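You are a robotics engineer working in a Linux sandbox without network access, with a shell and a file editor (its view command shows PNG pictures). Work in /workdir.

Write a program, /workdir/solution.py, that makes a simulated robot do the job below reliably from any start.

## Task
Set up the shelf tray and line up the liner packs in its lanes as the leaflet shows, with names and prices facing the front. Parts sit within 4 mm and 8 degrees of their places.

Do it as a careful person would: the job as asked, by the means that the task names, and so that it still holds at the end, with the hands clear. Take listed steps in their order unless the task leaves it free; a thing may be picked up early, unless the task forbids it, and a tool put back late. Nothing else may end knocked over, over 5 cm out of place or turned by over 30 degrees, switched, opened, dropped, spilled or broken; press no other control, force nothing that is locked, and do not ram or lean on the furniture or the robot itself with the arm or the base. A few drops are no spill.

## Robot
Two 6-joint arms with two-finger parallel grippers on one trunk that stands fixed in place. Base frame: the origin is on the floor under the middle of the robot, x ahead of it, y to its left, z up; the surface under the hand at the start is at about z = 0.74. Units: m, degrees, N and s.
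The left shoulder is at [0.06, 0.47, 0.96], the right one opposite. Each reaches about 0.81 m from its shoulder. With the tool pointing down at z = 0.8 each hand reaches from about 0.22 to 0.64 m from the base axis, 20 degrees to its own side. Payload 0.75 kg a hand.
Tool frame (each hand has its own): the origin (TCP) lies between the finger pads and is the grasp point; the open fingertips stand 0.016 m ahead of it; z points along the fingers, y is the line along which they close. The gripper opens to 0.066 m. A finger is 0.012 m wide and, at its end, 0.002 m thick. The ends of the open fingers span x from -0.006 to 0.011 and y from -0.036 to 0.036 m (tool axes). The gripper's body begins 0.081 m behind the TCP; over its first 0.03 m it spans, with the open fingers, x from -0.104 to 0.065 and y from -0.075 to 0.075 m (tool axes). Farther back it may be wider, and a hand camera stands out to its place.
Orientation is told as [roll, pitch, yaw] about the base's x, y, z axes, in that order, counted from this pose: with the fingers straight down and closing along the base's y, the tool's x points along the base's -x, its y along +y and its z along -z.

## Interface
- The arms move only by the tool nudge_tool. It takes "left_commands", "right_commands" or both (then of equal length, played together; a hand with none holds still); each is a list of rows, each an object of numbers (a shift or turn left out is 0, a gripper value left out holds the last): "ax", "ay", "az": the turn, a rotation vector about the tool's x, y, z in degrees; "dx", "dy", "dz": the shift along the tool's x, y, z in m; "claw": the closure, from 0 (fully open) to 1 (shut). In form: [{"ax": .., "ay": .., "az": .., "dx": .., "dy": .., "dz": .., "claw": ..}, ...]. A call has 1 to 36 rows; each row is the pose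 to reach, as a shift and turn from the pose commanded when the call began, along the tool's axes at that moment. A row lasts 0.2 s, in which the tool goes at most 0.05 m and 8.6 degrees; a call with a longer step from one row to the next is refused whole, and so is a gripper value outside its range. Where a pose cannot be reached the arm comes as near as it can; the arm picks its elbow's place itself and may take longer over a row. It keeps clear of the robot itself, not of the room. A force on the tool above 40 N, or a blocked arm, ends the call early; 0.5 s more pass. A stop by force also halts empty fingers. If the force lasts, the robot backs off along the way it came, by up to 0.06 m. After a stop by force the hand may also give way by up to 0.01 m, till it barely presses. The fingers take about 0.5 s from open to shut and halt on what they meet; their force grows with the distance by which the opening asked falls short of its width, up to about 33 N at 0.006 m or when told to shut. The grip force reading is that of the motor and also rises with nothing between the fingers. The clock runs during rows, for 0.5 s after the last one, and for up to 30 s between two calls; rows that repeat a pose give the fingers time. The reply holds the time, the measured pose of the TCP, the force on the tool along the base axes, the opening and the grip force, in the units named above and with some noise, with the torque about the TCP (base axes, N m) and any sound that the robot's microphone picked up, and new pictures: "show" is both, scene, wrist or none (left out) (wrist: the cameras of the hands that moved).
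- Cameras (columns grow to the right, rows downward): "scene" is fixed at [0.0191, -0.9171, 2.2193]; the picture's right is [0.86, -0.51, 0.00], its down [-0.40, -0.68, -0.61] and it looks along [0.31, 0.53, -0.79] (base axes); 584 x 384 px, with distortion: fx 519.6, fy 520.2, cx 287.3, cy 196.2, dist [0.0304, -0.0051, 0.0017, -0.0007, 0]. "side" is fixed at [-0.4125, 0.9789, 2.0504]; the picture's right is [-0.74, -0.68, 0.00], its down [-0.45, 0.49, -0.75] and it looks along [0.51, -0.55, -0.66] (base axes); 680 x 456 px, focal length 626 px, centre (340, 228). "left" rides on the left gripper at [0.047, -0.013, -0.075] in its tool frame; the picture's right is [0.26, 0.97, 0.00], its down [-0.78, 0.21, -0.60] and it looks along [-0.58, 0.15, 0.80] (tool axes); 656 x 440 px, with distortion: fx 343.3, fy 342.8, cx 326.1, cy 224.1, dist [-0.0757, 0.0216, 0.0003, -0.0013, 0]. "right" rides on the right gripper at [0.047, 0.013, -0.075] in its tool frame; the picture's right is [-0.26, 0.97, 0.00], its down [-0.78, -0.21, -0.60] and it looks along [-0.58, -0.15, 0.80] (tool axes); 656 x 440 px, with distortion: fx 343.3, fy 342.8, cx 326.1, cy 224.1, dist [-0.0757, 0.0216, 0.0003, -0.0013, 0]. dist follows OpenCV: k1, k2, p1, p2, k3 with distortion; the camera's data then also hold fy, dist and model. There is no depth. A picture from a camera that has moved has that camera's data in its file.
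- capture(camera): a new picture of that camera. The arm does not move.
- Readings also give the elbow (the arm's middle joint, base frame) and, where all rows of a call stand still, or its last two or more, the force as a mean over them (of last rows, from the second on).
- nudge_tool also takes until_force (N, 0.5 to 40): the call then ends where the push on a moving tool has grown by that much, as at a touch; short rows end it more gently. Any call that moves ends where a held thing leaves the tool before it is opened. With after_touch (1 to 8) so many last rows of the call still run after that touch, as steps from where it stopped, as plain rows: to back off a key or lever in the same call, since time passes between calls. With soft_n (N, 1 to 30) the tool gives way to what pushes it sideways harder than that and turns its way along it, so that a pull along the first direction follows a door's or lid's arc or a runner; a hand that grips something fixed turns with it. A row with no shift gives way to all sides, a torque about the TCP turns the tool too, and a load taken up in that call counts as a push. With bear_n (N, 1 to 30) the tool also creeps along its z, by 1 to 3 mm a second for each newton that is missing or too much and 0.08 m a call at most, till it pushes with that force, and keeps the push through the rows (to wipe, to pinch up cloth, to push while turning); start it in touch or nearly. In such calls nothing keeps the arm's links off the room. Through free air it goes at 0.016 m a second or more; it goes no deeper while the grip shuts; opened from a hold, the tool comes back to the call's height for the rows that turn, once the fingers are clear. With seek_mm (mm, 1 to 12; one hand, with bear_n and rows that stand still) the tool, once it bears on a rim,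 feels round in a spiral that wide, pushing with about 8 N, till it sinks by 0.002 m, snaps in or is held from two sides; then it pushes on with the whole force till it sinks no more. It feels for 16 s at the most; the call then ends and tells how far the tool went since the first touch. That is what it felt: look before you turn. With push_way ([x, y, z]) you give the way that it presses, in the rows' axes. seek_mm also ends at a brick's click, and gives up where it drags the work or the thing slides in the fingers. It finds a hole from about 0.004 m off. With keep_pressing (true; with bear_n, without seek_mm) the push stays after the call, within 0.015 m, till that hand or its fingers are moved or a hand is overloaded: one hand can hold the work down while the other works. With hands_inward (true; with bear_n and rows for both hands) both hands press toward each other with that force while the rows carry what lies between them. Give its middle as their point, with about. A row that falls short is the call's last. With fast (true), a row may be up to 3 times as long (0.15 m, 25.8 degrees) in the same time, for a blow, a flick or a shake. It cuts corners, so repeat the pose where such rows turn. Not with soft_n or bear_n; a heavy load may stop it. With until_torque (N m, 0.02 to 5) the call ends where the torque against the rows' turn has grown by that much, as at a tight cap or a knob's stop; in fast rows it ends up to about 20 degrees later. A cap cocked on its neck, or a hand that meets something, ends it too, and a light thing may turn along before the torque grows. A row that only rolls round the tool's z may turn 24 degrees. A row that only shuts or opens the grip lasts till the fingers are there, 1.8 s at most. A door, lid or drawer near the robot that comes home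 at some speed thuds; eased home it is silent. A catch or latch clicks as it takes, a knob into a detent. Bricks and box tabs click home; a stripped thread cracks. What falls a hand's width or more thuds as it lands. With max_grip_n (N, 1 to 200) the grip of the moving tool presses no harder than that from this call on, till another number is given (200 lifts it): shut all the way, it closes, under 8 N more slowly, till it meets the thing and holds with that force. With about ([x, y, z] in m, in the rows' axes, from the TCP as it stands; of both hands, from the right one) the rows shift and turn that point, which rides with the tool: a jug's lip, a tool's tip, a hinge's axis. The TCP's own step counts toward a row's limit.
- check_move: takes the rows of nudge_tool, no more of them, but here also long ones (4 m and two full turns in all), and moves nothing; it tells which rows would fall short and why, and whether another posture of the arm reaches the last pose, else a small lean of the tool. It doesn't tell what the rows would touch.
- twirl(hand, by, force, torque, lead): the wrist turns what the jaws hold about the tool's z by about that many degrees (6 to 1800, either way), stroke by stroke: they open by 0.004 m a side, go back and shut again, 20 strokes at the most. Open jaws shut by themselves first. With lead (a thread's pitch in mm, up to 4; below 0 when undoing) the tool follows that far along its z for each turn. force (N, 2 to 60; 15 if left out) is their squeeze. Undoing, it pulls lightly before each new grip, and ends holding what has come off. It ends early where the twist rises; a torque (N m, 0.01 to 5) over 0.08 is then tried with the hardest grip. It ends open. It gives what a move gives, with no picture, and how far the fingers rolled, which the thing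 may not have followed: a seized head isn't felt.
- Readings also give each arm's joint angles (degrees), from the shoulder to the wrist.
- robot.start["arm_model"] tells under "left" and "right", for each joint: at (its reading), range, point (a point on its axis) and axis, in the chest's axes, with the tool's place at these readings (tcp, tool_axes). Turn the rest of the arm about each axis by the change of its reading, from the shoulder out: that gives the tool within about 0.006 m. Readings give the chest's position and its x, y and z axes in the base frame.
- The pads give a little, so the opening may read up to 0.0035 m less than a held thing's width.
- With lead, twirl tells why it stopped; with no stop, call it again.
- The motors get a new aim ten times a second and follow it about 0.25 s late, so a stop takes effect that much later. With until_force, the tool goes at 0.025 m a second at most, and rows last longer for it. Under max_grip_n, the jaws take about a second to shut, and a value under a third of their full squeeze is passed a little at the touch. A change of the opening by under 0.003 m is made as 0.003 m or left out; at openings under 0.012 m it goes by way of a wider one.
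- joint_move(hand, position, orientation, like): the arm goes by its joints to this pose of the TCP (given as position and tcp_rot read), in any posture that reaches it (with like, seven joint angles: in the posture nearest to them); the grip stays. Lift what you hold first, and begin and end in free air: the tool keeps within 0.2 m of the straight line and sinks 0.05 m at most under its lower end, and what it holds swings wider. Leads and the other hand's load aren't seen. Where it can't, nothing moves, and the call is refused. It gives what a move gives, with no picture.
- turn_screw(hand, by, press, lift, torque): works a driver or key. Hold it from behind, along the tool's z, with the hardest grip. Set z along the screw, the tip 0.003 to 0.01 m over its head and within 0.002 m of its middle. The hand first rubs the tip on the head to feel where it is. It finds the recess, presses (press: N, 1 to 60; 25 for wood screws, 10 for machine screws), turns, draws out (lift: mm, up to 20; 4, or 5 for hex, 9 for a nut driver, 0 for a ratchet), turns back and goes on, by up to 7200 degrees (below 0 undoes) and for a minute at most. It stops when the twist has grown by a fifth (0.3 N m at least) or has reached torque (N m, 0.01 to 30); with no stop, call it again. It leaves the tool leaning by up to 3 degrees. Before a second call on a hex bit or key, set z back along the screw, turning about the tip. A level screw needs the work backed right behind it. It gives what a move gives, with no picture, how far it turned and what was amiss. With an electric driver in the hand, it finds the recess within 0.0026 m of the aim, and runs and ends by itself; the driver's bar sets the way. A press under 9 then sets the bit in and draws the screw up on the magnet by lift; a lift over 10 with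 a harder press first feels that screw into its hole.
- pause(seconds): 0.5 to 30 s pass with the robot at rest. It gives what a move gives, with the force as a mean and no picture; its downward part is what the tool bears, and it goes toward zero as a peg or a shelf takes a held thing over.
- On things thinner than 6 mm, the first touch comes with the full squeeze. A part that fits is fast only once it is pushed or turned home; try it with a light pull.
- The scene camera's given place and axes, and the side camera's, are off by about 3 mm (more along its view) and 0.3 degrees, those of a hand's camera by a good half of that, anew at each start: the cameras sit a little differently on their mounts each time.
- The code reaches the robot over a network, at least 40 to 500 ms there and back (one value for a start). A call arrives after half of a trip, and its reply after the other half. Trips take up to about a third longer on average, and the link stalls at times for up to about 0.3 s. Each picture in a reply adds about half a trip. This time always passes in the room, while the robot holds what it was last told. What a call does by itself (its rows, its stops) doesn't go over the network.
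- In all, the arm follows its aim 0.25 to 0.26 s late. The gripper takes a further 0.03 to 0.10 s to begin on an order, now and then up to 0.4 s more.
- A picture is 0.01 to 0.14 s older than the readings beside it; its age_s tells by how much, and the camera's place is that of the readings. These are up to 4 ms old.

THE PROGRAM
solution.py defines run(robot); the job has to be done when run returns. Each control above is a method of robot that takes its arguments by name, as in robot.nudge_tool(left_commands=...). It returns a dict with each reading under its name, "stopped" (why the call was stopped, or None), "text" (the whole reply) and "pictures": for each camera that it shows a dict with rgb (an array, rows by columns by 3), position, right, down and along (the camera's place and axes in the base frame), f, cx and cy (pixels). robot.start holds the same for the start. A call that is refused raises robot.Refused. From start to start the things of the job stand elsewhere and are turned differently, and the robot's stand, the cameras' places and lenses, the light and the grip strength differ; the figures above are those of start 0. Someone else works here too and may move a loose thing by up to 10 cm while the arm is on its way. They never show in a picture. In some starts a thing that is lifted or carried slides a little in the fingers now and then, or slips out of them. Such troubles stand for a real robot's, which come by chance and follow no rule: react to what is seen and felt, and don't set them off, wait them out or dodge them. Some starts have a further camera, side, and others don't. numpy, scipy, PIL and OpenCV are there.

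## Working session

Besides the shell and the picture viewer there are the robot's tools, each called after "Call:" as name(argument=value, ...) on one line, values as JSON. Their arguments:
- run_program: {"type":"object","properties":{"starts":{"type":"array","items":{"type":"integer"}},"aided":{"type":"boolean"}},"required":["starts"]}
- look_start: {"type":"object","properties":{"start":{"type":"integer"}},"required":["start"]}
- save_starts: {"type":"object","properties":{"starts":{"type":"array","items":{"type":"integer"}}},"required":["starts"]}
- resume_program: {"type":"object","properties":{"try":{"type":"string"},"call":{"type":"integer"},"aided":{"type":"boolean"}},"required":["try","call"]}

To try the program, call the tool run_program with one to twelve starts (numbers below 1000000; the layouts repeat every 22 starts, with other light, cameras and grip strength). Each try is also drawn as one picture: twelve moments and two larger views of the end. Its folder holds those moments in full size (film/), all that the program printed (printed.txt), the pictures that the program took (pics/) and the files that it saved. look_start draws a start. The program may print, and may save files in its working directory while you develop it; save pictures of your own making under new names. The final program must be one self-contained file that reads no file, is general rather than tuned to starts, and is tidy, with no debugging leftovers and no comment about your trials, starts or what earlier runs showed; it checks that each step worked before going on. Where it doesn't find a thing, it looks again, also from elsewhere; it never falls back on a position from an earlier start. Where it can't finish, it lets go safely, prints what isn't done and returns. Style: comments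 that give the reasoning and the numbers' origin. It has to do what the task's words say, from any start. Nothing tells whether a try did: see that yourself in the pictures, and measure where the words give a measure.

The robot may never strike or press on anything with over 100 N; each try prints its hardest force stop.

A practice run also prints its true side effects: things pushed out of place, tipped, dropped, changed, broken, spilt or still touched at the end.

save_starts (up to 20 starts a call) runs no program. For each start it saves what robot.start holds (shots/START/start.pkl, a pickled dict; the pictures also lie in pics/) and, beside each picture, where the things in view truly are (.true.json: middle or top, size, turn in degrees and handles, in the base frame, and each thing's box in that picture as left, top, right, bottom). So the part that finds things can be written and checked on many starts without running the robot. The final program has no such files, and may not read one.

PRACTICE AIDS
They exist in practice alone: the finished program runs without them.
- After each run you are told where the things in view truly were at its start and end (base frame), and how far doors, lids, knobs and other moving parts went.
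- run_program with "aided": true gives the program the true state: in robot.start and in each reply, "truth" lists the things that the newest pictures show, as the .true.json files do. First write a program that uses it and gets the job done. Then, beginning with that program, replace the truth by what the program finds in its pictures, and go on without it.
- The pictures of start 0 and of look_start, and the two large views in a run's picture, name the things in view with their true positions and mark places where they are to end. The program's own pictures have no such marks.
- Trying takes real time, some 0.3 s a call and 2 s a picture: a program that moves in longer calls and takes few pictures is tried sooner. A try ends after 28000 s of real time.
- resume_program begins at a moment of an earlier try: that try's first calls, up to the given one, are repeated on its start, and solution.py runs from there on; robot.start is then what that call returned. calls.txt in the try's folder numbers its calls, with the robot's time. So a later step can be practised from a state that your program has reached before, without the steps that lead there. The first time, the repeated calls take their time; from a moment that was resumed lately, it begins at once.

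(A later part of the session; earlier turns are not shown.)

```bash
cd /workdir; cat src/d_fit.py src/e_find.py
```

```text
# ---------------------------------------------------------------- fitting shapes to pictures

def camera_pose(picture):
    axes = np.array([picture["right"], picture["down"], picture["along"]], float).T
    return pose(Rotation.from_matrix(axes).as_matrix(), picture["position"])


class View:
    """A picture with its lens and the frame of its camera."""

    def __init__(self, picture, frame=None):
        self.frame = frame or Frame(camera_pose(picture))
        self.f = np.array([picture["f"], picture.get("fy", picture["f"])], float)
        self.centre = np.array([picture["cx"], picture["cy"]], float)
        self.dist = np.array(picture.get("dist", np.zeros(5)), float)
        self.rgb = cv2.GaussianBlur(np.asarray(picture["rgb"], np.float32), (0, 0), 0.7)
        self.free = np.ones(self.rgb.shape[:2], bool)

    def eye(self):
        return self.frame.world()[:3, 3]

    def pixels(self, local):
        depth = np.maximum(local[..., 2], 1e-3)
        x, y = local[..., 0] / depth, local[..., 1] / depth
        k1, k2, p1, p2, k3 = self.dist
        r2 = np.minimum(x * x + y * y, 2)       # the lens polynomial only holds inside the picture
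        radial = 1 + r2 * (k1 + r2 * (k2 + r2 * k3))
        u = x * radial + 2 * p1 * x * y + p2 * (r2 + 2 * x * x)
        v = y * radial + 2 * p2 * x * y + p1 * (r2 + 2 * y * y)
        return np.stack([u, v], -1) * self.f + self.centre

    def project(self, points):
        return self.pixels(apply(inv(self.frame.world()), points))

    def rays(self, uv):
        K = np.array([[self.f[0], 0, self.centre[0]], [0, self.f[1], self.centre[1]], [0, 0, 1]])
        xy = cv2.undistortPoints(np.asarray(uv, float).reshape(-1, 1, 2), K, self.dist).reshape(-1, 2)
        return np.c_[xy, np.ones(len(xy))] @ self.frame.world()[:3, :3].T

    def shows(self, uv, margin=3):
        h, w = self.free.shape
        u, v = uv[..., 0], uv[..., 1]
        inside = (u > margin) & (u < w - 1 - margin) & (v > margin) & (v < h - 1 - margin)
        return inside & self.free[np.clip(v, 0, h - 1).astype(int), np.clip(u, 0, w - 1).astype(int)]

    def sees(self, points, things):
        """Which of the points are in the picture and not behind one of the things."""
        return self.shows(self.project(points)) & (cast(things, self.eye(), points - self.eye())[0] > 0.99)

    def colours(self, things, pitch):
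        """The colour that the things give to every pitch-th pixel, or -1."""
        h, w = self.free.shape
        grid = np.stack(np.meshgrid(np.arange(pitch // 2, w, pitch), np.arange(pitch // 2, h, pitch)), -1)
        return cast(things, self.eye(), self.rays(grid))[1].reshape(grid.shape[:2])

    def hide(self, things, margin=6):
        """Leaves the pixels of these things out of all measurements."""
        hit = (self.colours(things, 4) >= 0).astype(np.uint8)
        hit = cv2.resize(hit, self.free.shape[::-1], interpolation=cv2.INTER_NEAREST)
        self.free &= cv2.dilate(hit, np.ones((2 * margin + 1,) * 2)) == 0


def sample(image, uv):
    uv = uv.astype(np.float32)
    return cv2.remap(image, uv[..., 0], uv[..., 1], cv2.INTER_LINEAR, borderMode=cv2.BORDER_REPLICATE)


def evolve(score, first, later, rounds):
    """A random search for the best of six standard normal numbers; score(candidates, round) rates many at once."""
    random = np.random.default_rng(0)
    candidates = random.normal(size=(first, 6))
    candidates[0] = 0
    for k in range(rounds):
        best = candidates[np.argsort(0.5 * (candidates ** 2).sum(1) - score(candidates, k))[:30]]
        # New candidates lie round the best ones, scattered as these differ among themselves.
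        a, b, c = (best[random.integers(n, size=later)] for n in (15, 30, 30))
        candidates = np.r_[best, a + 0.5 * (b - c) + random.normal(size=a.shape) * 0.1 * 0.78 ** k]
    return best[0]


class Outline:
    """Points on the visible outlines of some things, with the change of colour expected across them."""

    def __init__(self, view, things, scene):
        self.view, self.things = view, things
        found = [self.silhouette(i) for i in range(len(things))]
        self.thing, self.local, along, outward, own = (np.concatenate(column) for column in zip(*found))
        if not len(own):
            return
        points = self.points()
        uv = view.project(points)
        tangent = view.project(points + 1e-4 * along) - uv
        normal = unit(tangent[:, ::-1] * (1, -1) + 1e-12)
        normal *= np.sign(((view.project(points + 1e-4 * outward) - uv) * normal).sum(1))[:, None]
        depth = apply(inv(view.frame.world()), points)[:, 2]
        # One ray just inside the outline tells that it is visible, two outside what lies behind it.
        rays = view.rays(np.concatenate([uv + k * normal for k in (-0.3, 1.0, 2.5)]))
        distance, colour = (a.reshape(3, -1) for a in cast(scene, view.eye(), rays))
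        keep = ((colour[0] == own) & (np.abs(distance[0] - depth) < 0.01 + 0.03 * depth) & (colour[1] >= 0)
                & (colour[1] == colour[2]) & (distance[1] > depth - 0.006) & CONTRAST[own, colour[1]].any(1))
        self.thing, self.local, self.normal = self.thing[keep], self.local[keep], normal[keep]
        self.contrast = CONTRAST[own, colour[1]][keep]

    def silhouette(self, i, spacing=4):
        shape, T = self.things[i].shape, self.things[i].world()
        to_camera = inv(self.view.frame.world()) @ T
        sight = inv(to_camera)[:3, 3] - shape.a
        edges = np.nonzero(((sight * shape.n1).sum(1) > 0) != ((sight * shape.n2).sum(1) > 0))[0]
        run = shape.b - shape.a
        counts = (np.linalg.norm(run[edges], axis=1) / (0.7 * MM)).astype(int) + 1
        e, n = np.repeat(edges, counts), np.repeat(counts, counts)
        along = (np.arange(len(e)) - np.repeat(np.cumsum(counts) - counts, counts) + 0.5) / n
        local = shape.a[e] + along[:, None] * run[e]
        seen = apply(to_camera, local)
        uv = self.view.pixels(seen)
        length = np.linalg.norm(self.view.pixels(apply(to_camera, local + run[e] / n[:, None])) - uv, axis=1)
        length = np.minimum(length, spacing) * (self.view.shows(uv) & (seen[:, 2] > 0.02))
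        pick = np.nonzero(np.diff(np.cumsum(length) // spacing, prepend=0))[0]
        e = e[pick]
        return (np.full(len(e), i), local[pick], unit(run[e]) @ T[:3, :3].T,
                (shape.n1[e] + shape.n2[e]) @ T[:3, :3].T, shape.colour[shape.solid[e]])

    def points(self):
        T = np.array([thing.world() for thing in self.things])[self.thing]
        return np.einsum("nij,nj->ni", T[:, :3, :3], self.local) + T[:, :3, 3]

    def linearise(self, frame):
        """The points' pixels, and their change (n, 2, 6) with a small step of a frame."""
        points, T = self.points(), frame.world()
        uv = self.view.project(points)
        by_shift = np.stack([(self.view.project(points + 1e-6 * e) - uv) / 1e-6 for e in np.eye(3)], -1)
        by_turn = np.cross((points - T[:3, 3])[:, None], by_shift)
        sign = -1 if self.view.frame.within(frame) and not self.things[0].within(frame) else 1
        return uv, sign * np.concatenate([by_shift @ T[:3, :3], by_turn @ T[:3, :3]], -1)

    def measure(self, reach):
        """Finds the edge that goes with each point, up to reach pixels off, and how clear it is (0 to 1)."""
        uv = self.view.project(self.points())
        offsets = np.arange(-reach - 1, reach + 1.01, 0.5)
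        line = uv[:, None] + offsets[:, None] * self.normal[:, None]
        rgb, way = sample(self.view.rgb, line), unit(self.contrast)[:, None]
        # The ratio of colours picks the edge in any light; their difference places it without bias.
        ratio = (np.log((rgb[:, 4:] + 10) / (rgb[:, :-4] + 10)) * way).sum(2) * self.view.shows(line[:, 2:-2], 1)
        slope = ((rgb[:, 4:] - rgb[:, :-4]) / (rgb[:, -1:] + 10) * way).sum(2)
        offsets, rows = offsets[2:-2], np.arange(len(uv))
        j = (ratio * np.exp(-0.5 * (offsets / reach) ** 2)).argmax(1)
        for _ in range(2):
            j = np.clip(j, 1, len(offsets) - 2)
            j = j - 1 + np.argmax([slope[rows, j + k] for k in (-1, 0, 1)], 0)
        peak = (j > 0) & (j < len(offsets) - 1)
        j = np.clip(j, 1, len(offsets) - 2)
        a, b, c = (slope[rows, j + k] for k in (-1, 0, 1))
        offset = offsets[j] + 0.5 * np.clip(0.5 * (a - c) / np.minimum(a - 2 * b + c, -1e-8), -1, 1)
        self.edge = uv + offset[:, None] * self.normal
        strength = ratio[rows, j] / np.linalg.norm(self.contrast, axis=1)
        self.clarity = np.clip(4 * strength, 0, 1) * peak * (ratio[rows, j] > 0.05)

    def misfit(self):
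        return ((self.view.project(self.points()) - self.edge) * self.normal).sum(1)


class Fit:
    """Moves a frame, within its prior covariance, so that the things' outlines lie on the picture's edges.

    The frame is that of the things or of the camera. It is put back unless the fit is good: share is the part
    of the outline that lies on an edge, count the number of such points.
    """

    def __init__(self, view, things, scene, frame, prior, least=0.6):
        self.view, self.frame, self.start = view, frame, frame.T
        self.root, self.covariance = np.linalg.cholesky(prior), prior
        self.share = self.count = 0
        slack = 1.75 if COLOUR_NAMES.index("black") in things[0].shape.colour else 1     # glossy black edges wander
        for reach in (None, 5, 3.5, 2.5, 2):
            if reach in (None, 5, 2.5):
                self.outline = Outline(view, things, scene)
            if len(self.outline.thing) < 12:
                break
            self.refine(reach * slack) if reach else self.search()
        else:
            on_edge = (np.abs(self.outline.misfit()) < 1.2 * slack) & (self.outline.clarity > 0.3)
            self.share, self.count = on_edge.mean(), on_edge.sum()
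        self.moved = difference(self.start, frame.T)
        self.good = self.share >= least and self.count >= 20
        if not self.good:
            frame.T = self.start

    def search(self):
        """Scores random poses from the whole prior, on ever sharper pictures."""
        uv, J = self.outline.linearise(self.frame)
        k = np.unique(np.linspace(0, len(uv) - 1, 250).astype(int))
        uv, J, contrast, normal = uv[k], J[k] @ self.root, self.outline.contrast[k], self.outline.normal[k]
        way = contrast / (contrast ** 2).sum(1)[:, None]
        weights = np.c_[way * normal[:, :1], way * normal[:, 1:]].astype(np.float32)
        scatter = np.sqrt(6 * np.mean(J ** 2))
        logs, (h, w) = np.log(self.view.rgb + 10), self.view.free.shape

        def score(candidates, k):
            blur = max(min(scatter / 4, 6) * 0.78 ** k, 1.3)
            image = cv2.GaussianBlur(logs, (0, 0), blur)
            gradient = np.dstack([cv2.Sobel(image, -1, 1, 0), cv2.Sobel(image, -1, 0, 1)]) * self.view.free[..., None]
            gradient[[0, -1]] = gradient[:, [0, -1]] = 0
            u = np.clip(uv[:, 0] + candidates @ J[:, 0].T + 0.5, 0, w - 1).astype(int)
            v = np.clip(uv[:, 1] + candidates @ J[:, 1].T + 0.5, 0, h - 1).astype(int)
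            # Sobel's gain is 8; a blurred edge of the expected contrast has the slope 0.4 / blur.
            match = np.einsum("pnc,nc->pn", gradient[v, u], weights) * (blur / 3.2)
            return np.clip(match, -0.15, 0.6).sum(1)

        if scatter > 1.5:
            self.frame.T = self.start @ step(self.root @ evolve(score, 3000 if scatter > 10 else 800, 600, 8))

    def refine(self, reach):
        outline = self.outline
        outline.measure(reach)
        for _ in range(4):
            uv, J = outline.linearise(self.frame)
            J, r = np.einsum("ni,nik->nk", outline.normal, J) @ self.root, ((uv - outline.edge) * outline.normal).sum(1)
            # Neighbouring points err alike, so each counts as if it were half the reach off.
            w = outline.clarity / (1 + (r / (0.3 * reach)) ** 2) ** 2 / (0.5 * reach) ** 2
            left = np.linalg.inv(np.eye(6) + J.T @ (J * w[:, None]))
            slope = np.linalg.solve(self.root, difference(self.start, self.frame.T)) + J.T @ (w * r)
            self.frame.T = self.frame.T @ step(-self.root @ left @ slope)
        self.covariance = self.root @ left @ self.root.T


def fit_print(view, pack, scene, prior, least_seen=0.6):
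    """Moves a pack so that the print on its top matches the picture. Returns the correlation, or 0 if poor."""
    root, start, others = np.linalg.cholesky(prior), pack.world(), [t for t in scene if t is not pack]
    to_camera = inv(view.frame.world()) @ start
    pixels_per_mm = view.f[0] * MM / np.linalg.norm(apply(to_camera, pack.height * Z))

    def matcher(blur, pitch, at, channel, waves_only=False):
        points, rgb = (a.reshape(-1, 3) for a in pack_print(pack.kind, blur, pitch))
        seen = view.sees(apply(start @ step(root @ at), points), others)
        if seen.mean() < least_seen * (0.5 if waves_only else 1):
            return None
        points, expected = points[seen], channel(rgb[seen])
        image = channel(cv2.GaussianBlur(view.rgb, (0, 0), 0.8 * blur * pixels_per_mm))
        # Light falls unevenly on the dome: plain slopes are taken out of both picture and print.
        across = points[:, 1:2] == np.unique(points[:, 1]) if waves_only else np.c_[np.ones(len(points)), points[:, 1]]
        slopes = np.linalg.qr(np.c_[across, points[:, 0]])[0]
        # Behind the waves nothing is printed lighter than the film, so what is lighter there is a highlight.
        lettered = points[:, 1] > -9 * MM
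        film = lettered & (expected >= np.median(expected[lettered]))
        expected = unit(expected - slopes @ (slopes.T @ expected))

        def compare(candidates):
            x = candidates @ root.T
            moved = points @ Rotation.from_rotvec(x[:, 3:]).as_matrix().transpose(0, 2, 1) + x[:, None, :3]
            values = sample(image, view.pixels(apply(to_camera, moved))).astype(float)
            values[:, lettered] = np.minimum(values[:, lettered], np.median(values[:, film], 1, keepdims=True))
            return unit(values - values @ slopes @ slopes.T + 1e-9), expected
        return compare

    # Hue tells the print from other edges; green, which is sharper, then places it.
    by_hue = matcher(2.0, 3.0, np.zeros(6), lambda rgb: -tint(pack.kind, rgb))
    if not by_hue:
        return 0
    found = evolve(lambda candidates, _: 200 * np.dot(*by_hue(candidates)), 800, 200, 8)
    by_green = matcher(1.2, 1.5, found, lambda rgb: rgb[..., 1])
    if not by_green:
        return 0

    def residuals(candidates):
        values, expected = by_green(candidates)
        return np.c_[30 * (values - expected * (values @ expected)[:, None]), 0.25 * candidates]

    def slopes(z):
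        return (residuals(z + 0.03 * np.eye(6)) - residuals(z - 0.03 * np.eye(6))).T / 0.06

    # The loss discounts highlights on the film.
    found = least_squares(lambda z: residuals(z[None])[0], found, slopes, loss="soft_l1", f_scale=0.3, max_nfev=15).x
    # A straight coloured edge can match the stripes of the print, but not what varies along them.
    by_waves = matcher(1.2, 1.5, found, lambda rgb: -tint(pack.kind, rgb), waves_only=True)
    if not by_waves:
        return 0
    hue, green, waves = (np.dot(*compare(found[None]))[0] for compare in (by_hue, by_green, by_waves))
    match = (hue + green) / 2
    if match < 0.62 or waves < 0.35:
        return 0
    pack.put(start @ step(root @ found), pack.parent)
    return match


# ---------------------------------------------------------------- finding things without a guess

def ground(centre, half, pitch, z):
    """A level grid of points; columns run along x and rows along y."""
    x, y = np.meshgrid(*(c + np.arange(-h, h, pitch) for c, h in zip(centre, half)))
    return np.dstack([x, y, np.full(x.shape, z)])


def sweep(image, template, grid, yaws, least, faint=0.25):
    """Places in a picture from above where a template matches, best first: (correlation, pose on the mat)."""
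    (h, w), found = image.shape[:2], []
    size, image, middle = int(np.hypot(h, w)), image - np.median(image, (0, 1)), (np.array(template.shape[1::-1]) - 1) / 2
    # Some grain is added, so that patterns as faint as that share of the template's don't match.
    grain = np.random.default_rng(0).normal(0, faint * template.std((0, 1)), (size, size) + image.shape[2:])
    for yaw in yaws:
        M = cv2.getRotationMatrix2D((w / 2, h / 2), float(yaw), 1)
        M[:, 2] += (size - w) / 2, (size - h) / 2
        turned = cv2.warpAffine(image, M, (size, size)) + grain
        match = cv2.matchTemplate(turned.astype(np.float32), template.astype(np.float32), cv2.TM_CCOEFF_NORMED)
        for v, u in zip(*np.nonzero((match > least) & (match == cv2.dilate(match, np.ones((9, 9)))))):
            column, row = cv2.invertAffineTransform(M) @ np.r_[(u, v) + middle, 1]
            x, y, _ = grid[0, 0] + column * (grid[0, 1] - grid[0, 0]) + row * (grid[1, 0] - grid[0, 0])
            found.append((match[v, u], flat(x, y, MAT_TOP, yaw)))
    return sorted(found, key=lambda f: -f[0])


def find_tray(view, tray, scene):
    """Looks for the empty tray and moves it there. It faces the robot, so 30 degrees either way will do."""
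    pitch = 4 * MM
    model = ground((0, 0), (0.162, 0.118), pitch / 2, 0)
    colour = tray.shape.cast(5 * Z, model.reshape(-1, 3) - 5 * Z)[1].reshape(model.shape[:2])
    template = LOG_COLOURS[np.where(colour < 0, COLOUR_NAMES.index("mat"), colour), 2]
    template = cv2.resize(cv2.GaussianBlur(template, (0, 0), 1.5), None, fx=0.5, fy=0.5, interpolation=cv2.INTER_AREA)
    grid = ground((0.55, 0), (0.4, 0.6), pitch, MAT_TOP + FLOOR * MM)
    image = np.log(sample(view.rgb[..., 2], view.project(grid)) + 10)
    for _, tray.T in sweep(image, template, grid, range(-30, 31, 3), 0.45)[:12]:
        if Fit(view, [tray], scene, tray, spread((6, 6, 0.1), (0.01, 0.01, 2))).good:
            return True
    return False


ON_MAT = spread((3, 3, 0.3), (0.1, 0.1, 4))


def find_packs(view, scene):
    """Packs whose top is seen steeply enough that it can't be taken for the front, which has the same print."""
    z = MAT_TOP + 60 * MM
    radius = min(view.eye()[2] - z, 0.25)
    grid = ground(view.eye(), (radius + 0.04,) * 2, 1.5 * MM, z)
    uv, candidates, packs = view.project(grid), [], []
    for kind in PRINTS:
        image = tint(kind, sample(view.rgb, uv)) * view.shows(uv)
        template = tint(kind, pack_print(kind, 1.3, 1.5)[1])
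        for match, T in sweep(image, template, grid, np.arange(0, 360, 7.5), 0.6)[:30]:
            candidates.append((match, Part(kind, T @ shift(y=1 * MM))))     # the print's middle is 1 mm ahead
    for _, pack in sorted(candidates, key=lambda c: -c[0]):
        top = apply(pack.T, box((-20, 0, 20), (-15, 0, 15), (60,)))
        known = np.mean(cast(packs, view.eye(), top - view.eye())[1] >= 0) > 0.6
        rosy = np.median(tint("rose pack", sample(view.rgb, view.project(top)[None]))) > 0.3
        if (not known and rosy == (pack.kind == "rose pack") and np.linalg.norm((pack.T[:3, 3] - view.eye())[:2]) < radius
                and fit_print(view, pack, scene, ON_MAT, least_seen=0.9)):
            packs.append(pack)
    return packs


def edges(rgb, pitch):
    """What changes within a few mm in a picture from above, capped: shade drops out, and highlights count little."""
    fine, coarse = (cv2.GaussianBlur(np.log(rgb + 10), (0, 0), blur * MM / pitch) for blur in (1.2, 4))
    return np.clip(fine - coarse, -0.15, 0.15)


def match_pack(view, pack, scene, radius, least, anew=True):
    """Moves a pack that may have fallen over to where its upper face and the mat round that match a steep view.

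    It is sought within a radius: anew in all rests and yaws, else as it is. Returns whether a match was that good.
    """
    rests, yaws, pitch = range(5), np.arange(0, 360, 6), 2 * MM       # both ends look alike
    if not anew:
        rests, yaws, pitch = [pack.rest()], pack.yaw() + np.arange(-14, 15, 2), 1 * MM
    others = [thing for thing in scene if isinstance(thing, Part) and thing is not pack]
    found, (x, y) = [], np.meshgrid(np.arange(-41.75, 42, 0.5), np.arange(-35.75, 36, 0.5))
    for rest in rests:
        half = np.abs(RESTS[rest]) @ pack.size / 2
        inside = (np.abs(x) < min(half[0] / MM, 35)) & (np.abs(y) < half[1] / MM - 0.5)     # the ends taper
        template = edges(np.where(inside[..., None], pack_face(pack.kind, rest, x, y), COLOURS["mat"]), 0.5 * MM)
        template = cv2.resize(template, None, fx=0.5 * MM / pitch, fy=0.5 * MM / pitch, interpolation=cv2.INTER_AREA)
        grid = ground(pack.middle(), (radius + 0.055,) * 2, pitch, MAT_TOP + 2 * half[2])
        uv, rays = view.project(grid), grid.reshape(-1, 3) - view.eye()
        free = view.shows(uv) & (cast(others, view.eye(), rays)[1] < 0).reshape(uv.shape[:2])
        for match, T in sweep(edges(sample(view.rgb, uv), pitch) * free[..., None], template, grid, yaws, least, 0.8):
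            if all(np.linalg.norm(T[:2, 3] - other.middle()[:2]) > 45 * MM for other in others if other.is_pack):
                found.append((match * template.std() ** 0.5, pack.resting(T, rest)))    # a bare end fits part of any face
                break
    if found:
        pack.put(max(found, key=lambda f: f[0])[1], pack.parent)
    return bool(found)


def shows_price(view, ticket):
    """Whether a ticket's -y face is in view and has a price on it: dark between blank margins of the right hue."""
    T = ticket.world()
    price, margins = (sample(view.rgb, view.project(apply(T, box(x, (-1.5,), range(14, 21))))[None]).mean((0, 1))
                      for x in (range(-10, 11), (-23, -22, -21, 21, 22, 23)))
    return (unit(apply(inv(T), view.eye()))[1] < -0.15 and price[1] < 0.75 * margins[1]
            and (tint("rose pack", margins) > 0.3) == (ticket.kind == "rose ticket"))


def likeness(view, scene):
    """For each colour of the plates, a picture that is high where pixels differ from the mat in that direction."""
    logs = np.log(view.rgb + 10)
    on_mat = view.colours(scene, 8) == COLOUR_NAMES.index("mat")
    red, green, blue = np.moveaxis(logs - np.median(logs[4::8, 4::8][on_mat | (on_mat.sum() < 20)], 0), 2, 0)
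    coloured = 1.5 * np.maximum(np.hypot(red - green, blue - green) - 0.12, 0)
    # Wood is yellower than the mat by 0.3 and redder by 0.2, which mustn't count.
    return {"teal": np.maximum(green - red, 0), "yellow": np.maximum(green - blue, 0.3),
            "rose": np.maximum(red - green, 0.2), "black": np.maximum(-green - coloured, 0), "plain": green - coloured}


def face_is(view, plate, like):
    """Whether a plate's face has its colour all over. Seen edge on, a black one mirrors the mat and doesn't pass."""
    uv = view.project(apply(plate.world(), box(np.linspace(-0.45, 0.45, 10) * plate.length / MM, (0,),
                                               np.array([0.5, 0.7, 0.9]) * plate.height / MM)))
    return np.mean((sample(like, uv[None])[0] > 0.35) | ~view.shows(uv)) > 0.8


def find_plates(view, scene, kinds):
    """Upright plates and tickets: a thin strip of ground above which all is in their colour, from foot to top."""
    plates, images = [], likeness(view, scene)
    grid = ground(view.eye(), (0.36, 0.36), 2 * MM, MAT_TOP)
    for kind in sorted(kinds, key=lambda kind: KINDS[kind][3] in ("black", "plain")):       # hues are surer than greys
        length, _, height, colour = KINDS[kind]
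        image = cv2.dilate(images[colour].astype(np.float32), np.ones((3, 3)))
        heights = (height,) if colour == "plain" else (12, 0.7 * height, height)
        pixels = [view.project(grid + z * MM * Z) for z in heights]
        seen = np.all([view.shows(uv) for uv in pixels], 0)
        foot = np.min([sample(image, uv) for uv in pixels], 0)
        strips = cv2.morphologyEx(foot, cv2.MORPH_TOPHAT, np.ones((11, 11))) * seen
        for level in (0.45, 0.3, 0.15):
            count, pieces = cv2.connectedComponents((strips > level).astype(np.uint8))
            for k in np.nonzero(np.bincount(pieces.ravel(), minlength=count)[1:] > 0.4 * length)[0] + 1:
                plate = fit_strip(view, kind, grid[pieces == k][:, :2], scene + plates)
                if plate and (shows_price(view, plate) if kind.endswith("ticket") else face_is(view, plate, images[colour])):
                    plates.append(plate)
    return plates


def fit_strip(view, kind, points, scene):
    """The plate that stands on a strip of ground, if its outline is there in the picture. Its -y faces the camera."""
    length = KINDS[kind][0]
    along = np.linalg.eigh(np.cov(points.T))[1][:, 1]
    offsets = (points - points.mean(0)) @ np.array([along, along[::-1] * (-1, 1)]).T
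    seen, width = np.ptp(offsets, axis=0) / MM
    middle = points.mean(0) + along * (offsets[:, 0].min() + offsets[:, 0].max()) / 2
    along *= np.sign(along[::-1] * (-1, 1) @ (middle - view.eye()[:2]))
    plate = Part(kind, flat(*middle, MAT_TOP, np.arctan2(*along[::-1]) / DEG))
    known = scene[:1] + [thing for thing in scene if isinstance(thing, Part)]       # the tray comes first
    if not (0.65 * length < seen < length + 25 and width < 22) or clearance([plate], known) < 2 * MM:
        return None
    prior = spread((3 + abs(length - seen) / 2, 2 + width / 4, 0.2), (1, 0.1, 400 / seen))
    fit = Fit(view, [plate], scene + [plate], plate, prior, least=0.75)
    return plate if fit.good and fit.covariance[0, 0] < (2 * MM) ** 2 and clearance([plate], known) > 2 * MM else None
```

```bash
cd /workdir; cat src/f_arm.py
```

```text
# ---------------------------------------------------------------- the arms

# The arms' build, as in robot.start["arm_model"]. Joint angles (degrees) are counted alike for both arms.
SHOULDER = np.array([0.06, 0.47, 0.96])
UPPER, FORE, HAND, BEND = 0.30594, 0.3, 0.1997, 11.31
FLANGE = np.array([[0.0, 0, 1], [0, 1, 0], [-1, 0, 0]])
# Inside the joints' ranges. An elbow straighter than 39 degrees turns the joints' friction into a force reading
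# near the 40 N stop, and a wrist straighter than 18 is close to its singular pose.
LOW = np.array([-120, -70, 39, -110, 18, -165])
HIGH = np.array([120, 66, 140, 110, 118, 165])
SLACK = np.array([8, 4, 8, 8, 7, 8])    # how far a move that was planned inside these limits may still pass them
LIFT = 85 * MM          # carries a part's underside over the tallest one, the 70 mm back plate
# Spread of what the readings don't know: joint zeros (degrees), the shoulder's place (m) and lean (degrees),
# sag of joints 2 to 5 (degrees per N m), lengths of upper arm and forearm, and the fingers' place (m).
UNKNOWN = np.r_[[2.5] * 6, [7 * MM] * 3, [0.3] * 2, [0.3] * 4, [1.5 * MM] * 5]
RANDOM = np.random.default_rng(0)


class Stuck(Exception):
    """A step that can't be done."""


def chain(side, q, stretch=(0, 0)):
    """The poses of upper arm, forearm and tool; the links run along their x."""
    upper = pose(turn(Z, q[0]) @ turn(Y, q[1] + BEND - 90), SHOULDER * (1, side, 1))
    fore = upper @ pose(turn(Y, q[2] - BEND), (UPPER + stretch[0]) * X)
    wrist = pose(turn(X, q[3]) @ turn(Y, q[4]) @ turn(X, q[5]) @ FLANGE, (FORE + stretch[1]) * X)
    return upper, fore, fore @ wrist @ shift(z=HAND)


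def solve(side, T):
    """Joint angles for one tool pose or an array of them; out of reach, the elbow comes out straight."""
    x, y, z = (T[..., :3, k] for k in range(3))
    w = T[..., :3, 3] - HAND * z - SHOULDER * (1, side, 1)
    swing, d = np.arctan2(w[..., 1], w[..., 0]), np.linalg.norm(w, axis=-1)
    bend = np.arccos(np.clip((d * d - UPPER ** 2 - FORE ** 2) / (2 * UPPER * FORE), -1, 1))
    lean = np.arccos(w[..., 2] / d) - np.arctan2(FORE * np.sin(bend), UPPER + FORE * np.cos(bend))
    ahead = np.stack([np.sin(lean + bend) * np.cos(swing), np.sin(lean + bend) * np.sin(swing), np.cos(lean + bend)], -1)
    across = np.stack([-np.sin(swing), np.cos(swing), 0 * swing], -1)
    q = [swing, lean - BEND * DEG, bend + BEND * DEG,
         np.arctan2((across * z).sum(-1), (np.cross(across, ahead) * z).sum(-1)),
         np.arccos(np.clip((ahead * z).sum(-1), -1, 1)), np.arctan2((ahead * y).sum(-1), -(ahead * x).sum(-1))]
    return np.stack(q, -1) / DEG


def levers(side, q):
    """How far out the elbow, the wrist and the tool's direction bear on joints 2 to 5 under gravity."""
    upper, fore, tool = chain(side, q)
    axes = np.array([upper[:3, 1], upper[:3, 1], fore[:3, 0], fore[:3, :3] @ turn(X, q[3])[:, 1]])
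    return axes @ np.cross(Z, [UPPER * upper[:3, 0], FORE * fore[:3, 0], tool[:3, 2]]).T


def true_pose(side, q, errors):
    zero, place, lean, sag, stretch, tip = np.split(errors, [6, 9, 11, 15, 17])
    # Torque (N m) from about 1 kg each of upper arm, forearm and hand.
    torque = (levers(side, q) * [(24, 14, 0.8), (0, 14, 0.8), (0, 0, 0.8), (0, 0, 0.8)]).sum(1)
    shoulder = shift(*SHOULDER * (1, side, 1))
    stand = shoulder @ pose(turn(np.r_[lean, 0], 1), place) @ inv(shoulder)
    return stand @ chain(side, q + zero + np.r_[0, sag * torque, 0], stretch)[2] @ shift(*tip)


def play(side, q):
    """Where each joint comes to rest from its command: the middle, and how far it trails that either way.

    Gravity sets the middle and friction the trail, which grows with the shoulder's load (fitted to slow sweeps).
    """
    arms = levers(side, q)
    load = arms[0] @ (1, 0.75, 0.07) - 0.4
    return (np.array([0, 1.33 + 3.2 * load, 0.45, 0.5 * arms[2, 2], -0.08 + 0.6 * arms[3, 2], 0]),
            np.array([0.16, 1.15 + 1.9 * load, 0.43, 0.17, 0.28, 0.18]))


class Arm:
    """An arm that is steered by where its tool truly is."""

    def __init__(self, robot, name):
        self.robot, self.name, self.side = robot, name, 1 if name == "left" else -1
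        self.errors, self.doubt = np.zeros(len(UNKNOWN)), np.diag(UNKNOWN ** 2)
        self.tool, self.mount = Frame(np.eye(4)), camera_mount(self.side)
        self.bias = np.zeros((2, 6))        # what play() misses of the middle and of the trail
        self.drag = np.zeros(6)             # how far a load holds the joints back
        self.slip = np.array([0, -0.8]) * MM    # how far the packs that it slides end from their aim; learnt as it goes
        self.other, self.claw, self.stop = None, 0.0, None
        self.whim = 0       # chance in the choice of poses, so that a step that failed is tried another way
        self.held, self.origin = None, None     # the part in the fingers, and where it stood
        self.read(robot.start)
        self.command, self.command_known = self.q, False
        self.lens = self.view(robot.start["pictures"][name])
        # The place given with a picture is that of the readings, but for a fixed shift in the base frame.
        self.camera_shift = camera_pose(robot.start["pictures"][name])[:3, 3] - (chain(self.side, self.q)[2] @ self.mount)[:3, 3]

    def read(self, reply):
        for arm in filter(None, (self, self.other)):
            R = Rotation.from_euler("xyz", reply[arm.name + "_tcp_rot"], degrees=True).as_matrix() @ DOWN
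            arm.gap = reply[arm.name + "_finger_gap"]
            arm.read_pose(pose(R, reply[arm.name + "_position"]))

    def read_pose(self, T):
        self.q = solve(self.side, T)
        self.tool.T = self.pose_at(self.q)

    def pose_at(self, q):
        return true_pose(self.side, q, self.errors)

    def joints(self, T):
        """The joint readings at which the tool truly has this pose."""
        wanted = solve(self.side, T)
        q = wanted - self.errors[:6]
        for _ in range(3):
            q = q + (wanted - solve(self.side, self.pose_at(q)) + 180) % 360 - 180
        return q

    def strain(self, T):
        """A cost for each of an array of tool poses: low with room to spare, infinite beyond the limits."""
        q = solve(self.side, shift(*-self.errors[6:9]) @ T) - self.errors[:6]
        room = np.minimum(q - LOW, HIGH - q)
        cost = 2 * (np.maximum(1 - room / (10, 6, 14, 20, 15, 25), 0) ** 2).sum(-1)
        # The wrist keeps off the trunk, and the hand's body off the robot's stand (check_move: x 0.175, z 0.86).
        wrist = T[..., :3, 3] - HAND * T[..., :3, 2]
        x, _, z = np.moveaxis(T[..., :3, :3] @ box((-115, 65), (-75, 75), (-125, -81)).T + T[..., :3, 3:], -2, 0)
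        clear = (np.hypot(wrist[..., 0], wrist[..., 1]) > 0.22) & ((x > 0.185) | (z > 0.885)).all(-1)
        return np.where((room.min(-1) > 0) & clear, cost + self.whim * RANDOM.random(cost.shape), np.inf)

    def hand(self, T=None, gap=None):
        """The hand as things, now or at another pose: both fingertips, both knuckles, the body."""
        tool, gap = Frame(self.tool.T if T is None else T), self.gap if gap is None else gap
        fingers = [Frame(shift(y=s * gap / 2), tool, FINGERS[s][k]) for k in (0, 1) for s in (-1, 1)]
        return fingers + [Frame(np.eye(4), tool, BODY)]

    def limbs(self, q=None):
        """The whole arm as things, with what it holds."""
        q = self.q if q is None else q
        T = self.pose_at(q)
        things = self.hand(T) + [Frame(link, None, LINK) for link in chain(self.side, q)[:2]]
        return things + ([Frame(T @ self.held.T, None, self.held.shape)] if self.held else [])

    # ------------------------------------------------------------ seeing

    def picture(self):
        """A new picture. Its camera data update the pose, since the wrist creeps a little after a move."""
        picture = self.robot.capture(camera=self.name)["pictures"][self.name]
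        self.read_pose(shift(*-self.camera_shift) @ camera_pose(picture) @ inv(camera_mount(self.side)))
        return picture

    def view(self, picture=None):
        view = View(picture or self.picture(), Frame(self.mount, Frame(self.tool.T)))
        view.hide(self.hand()[:4])
        return view

    def fit_mount(self, pictures):
        """Finds the camera's place on the hand from the open fingers, which stay sharp in the pictures' mean."""
        mean = dict(pictures[0], rgb=np.mean([p["rgb"] for p in pictures], 0))
        view, hand = View(mean, Frame(camera_mount(self.side))), self.hand(np.eye(4), OPEN)
        view.hide([Frame(finger.T, None, Shape([(finger.shape.corners[:8], "robot")])) for finger in hand[2:4]])
        backdrop = Frame(np.eye(4), None, Shape([(box((-3e3, 3e3), (-3e3, 3e3), (500, 510)), "mat")], 9.0))
        good = Fit(view, hand[:2], hand[:2] + [backdrop], view.frame, spread(1.4, 0.12), least=0.5).good
        self.mount = view.frame.T
        return good

    def learn(self, picture, q, tray, scene):
        """Improves the estimate of the arm's errors from a picture of the tray (a Kalman filter's step)."""
        self.tool.T = T = self.pose_at(q)
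        view = self.view(picture)
        G = np.array([difference(T, true_pose(self.side, q, self.errors + 1e-3 * e)) / (1e-3 * e.sum())
                      for e in np.diag(UNKNOWN)]).T
        prior = G @ self.doubt @ G.T + spread(0.2, 0.04)
        fit = Fit(view, [tray], scene, view.frame.parent, prior, least=0.7)
        good = fit.good and fit.count > 120
        if good:
            gain = self.doubt @ G.T @ np.linalg.inv(prior)
            change = gain @ fit.moved
            self.errors = self.errors + change
            # A twentieth of the change stays in doubt, as the step is only linear.
            self.doubt = self.doubt - gain @ (prior - fit.covariance) @ gain.T + np.diag((change / 20) ** 2)
        self.tool.T = self.pose_at(self.q)
        return good

    # ------------------------------------------------------------ moving

    def jump(self, q):
        """Moves by joint_move, after which the commanded pose is known exactly. For free air only."""
        T = chain(self.side, q)[2]
        angles = Rotation.from_matrix(T[:3, :3] @ DOWN).as_euler("xyz", degrees=True)
        like = np.insert(q * (-self.side, 1, 1, -self.side, 1, -self.side), 2, 0)
        reply = self.robot.joint_move(hand=self.name, position=T[:3, 3].tolist(), orientation=angles.tolist(),
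                                      like=like.tolist())
        self.read(reply)
        self.command, self.command_known = (self.q, False) if reply["stopped"] else (q, True)

    def send(self, commands, **options):
        """Plays joint commands as rows of nudge_tool. Returns whether all of them ran."""
        rows, at = [], self.command
        for command in commands:
            x = difference(chain(self.side, at)[2], chain(self.side, command)[2])
            n = int(max(np.linalg.norm(x[:3]) / 0.04, np.linalg.norm(x[3:]) / (7.5 * DEG))) + 1     # a row's limits
            rows += list(np.linspace(at, command, n + 1)[1:])
            at = command
        for first in range(0, len(rows), 36):
            start, part = chain(self.side, self.command)[2], rows[first:first + 36]
            steps = [difference(start, chain(self.side, q)[2]) / (1, 1, 1, DEG, DEG, DEG) for q in part]
            plain = [dict(zip(("dx", "dy", "dz", "ax", "ay", "az"), x.tolist()), claw=self.claw) for x in steps]
            reply = self.robot.nudge_tool(**{self.name + "_commands": plain}, **options)
            self.read(reply)
            self.command, self.stop = part[-1], reply["stopped"]
            if self.stop:       # the next rows count from where the tool has come to rest
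                self.command, self.command_known = self.q, False
                return False
            if any("out of reach" in key for key in reply):
                self.command, self.command_known = self.q - play(self.side, self.q)[0], False
                raise Stuck(f"the {self.name} arm falls short")
        return True

    def follow(self, path, learn=True):
        """Leads the joints through these readings, each commanded beyond its aim by the play of its direction."""
        moves = np.abs(path - self.q).max(0) > (0.05, 0.08, 0.1, 0.15, 0.15, 0.15)      # else not worth a move
        q, commands = self.q, []
        for aim in np.where(moves, path, self.q):
            way = np.sign(aim - q)
            middle, trail = play(self.side, aim)
            middle = middle + self.drag + self.bias[0]
            lag = middle - way * (trail + self.bias[1])
            commands += [aim - lag] if commands else [q - lag, aim - lag]       # takes up the play before moving
            q = aim
        # The last row puts each command in the middle of its play, where the joint neither creeps nor is jogged.
        if not self.send(commands + commands[-1:] * 2 + [q - middle]):
            return False
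        if learn:       # slowly, since most of a single miss is chance
            self.bias += 0.07 * np.clip(self.q - q, -0.4, 0.4) * [np.abs(way), -way]
        return True

    def line(self, T, pace=15 * MM, learn=True):
        """Moves the tool straight to a pose, by pace a row."""
        start, x = self.tool.T, difference(self.tool.T, T)
        n = int(max(np.linalg.norm(x[:3]) / pace, np.linalg.norm(x[3:]) / (5 * DEG))) + 1
        path = np.array([self.joints(start @ step(x * (k + 1) / n)) for k in range(n)])
        if (np.minimum(path - LOW, HIGH - path) < np.minimum(np.minimum(self.q - LOW, HIGH - self.q) - 1, -SLACK)).any():
            raise Stuck(f"the {self.name} arm doesn't reach")
        return self.follow(path, learn)

    def miss(self, T, points):
        """How far points that ride with the tool (tool axes) are from where they would be with the tool at T."""
        return apply(self.tool.T, points) - apply(T, points)

    def settle(self, T, points, within, pace=15 * MM):
        """Moves to a pose in free air and corrects until the points are within that distance, seen from above."""
        for _ in range(5):
            self.line(T, pace)
            miss = self.miss(T, points)
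            blocked = self.stop or miss[:, 2].max() > 9 * MM       # free moves end up to 6 mm high
            if blocked or (np.linalg.norm(miss[:, :2], axis=1).max() < within and np.abs(miss[:, 2]).max() < 2 * within):
                break
        return not self.stop and np.linalg.norm(miss, axis=1).max() < 4 * within

    def rise(self):
        """Lifts the fingertips, and what they hold, straight up until they are over all parts."""
        for _ in range(4):      # friction in the joints can stop a move
            lowest = min(apply(thing.world(), thing.shape.corners)[:, 2].min()
                         for thing in filter(None, self.hand()[:2] + [self.held]))
            if lowest > MAT_TOP + LIFT - 10 * MM:
                return
            self.line(shift(z=MAT_TOP + LIFT - lowest) @ self.tool.T)
        raise Stuck(f"the {self.name} hand doesn't come up")

    def grips(self, span):
        """Whether the opening fits a part of that size: a 3 mm plate reads 1.9 mm, and empty fingers 0."""
        return max(span - 9 * MM, 0.8 * MM) < self.gap < span + 5.5 * MM

    def open(self, gap):
        self.claw = float(np.clip(1 - gap / OPEN, 0, 1))
        self.send([self.command] * 2)

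    def shut(self, force):
        self.claw = 1.0
        self.send([self.command] * 4, max_grip_n=force)
```

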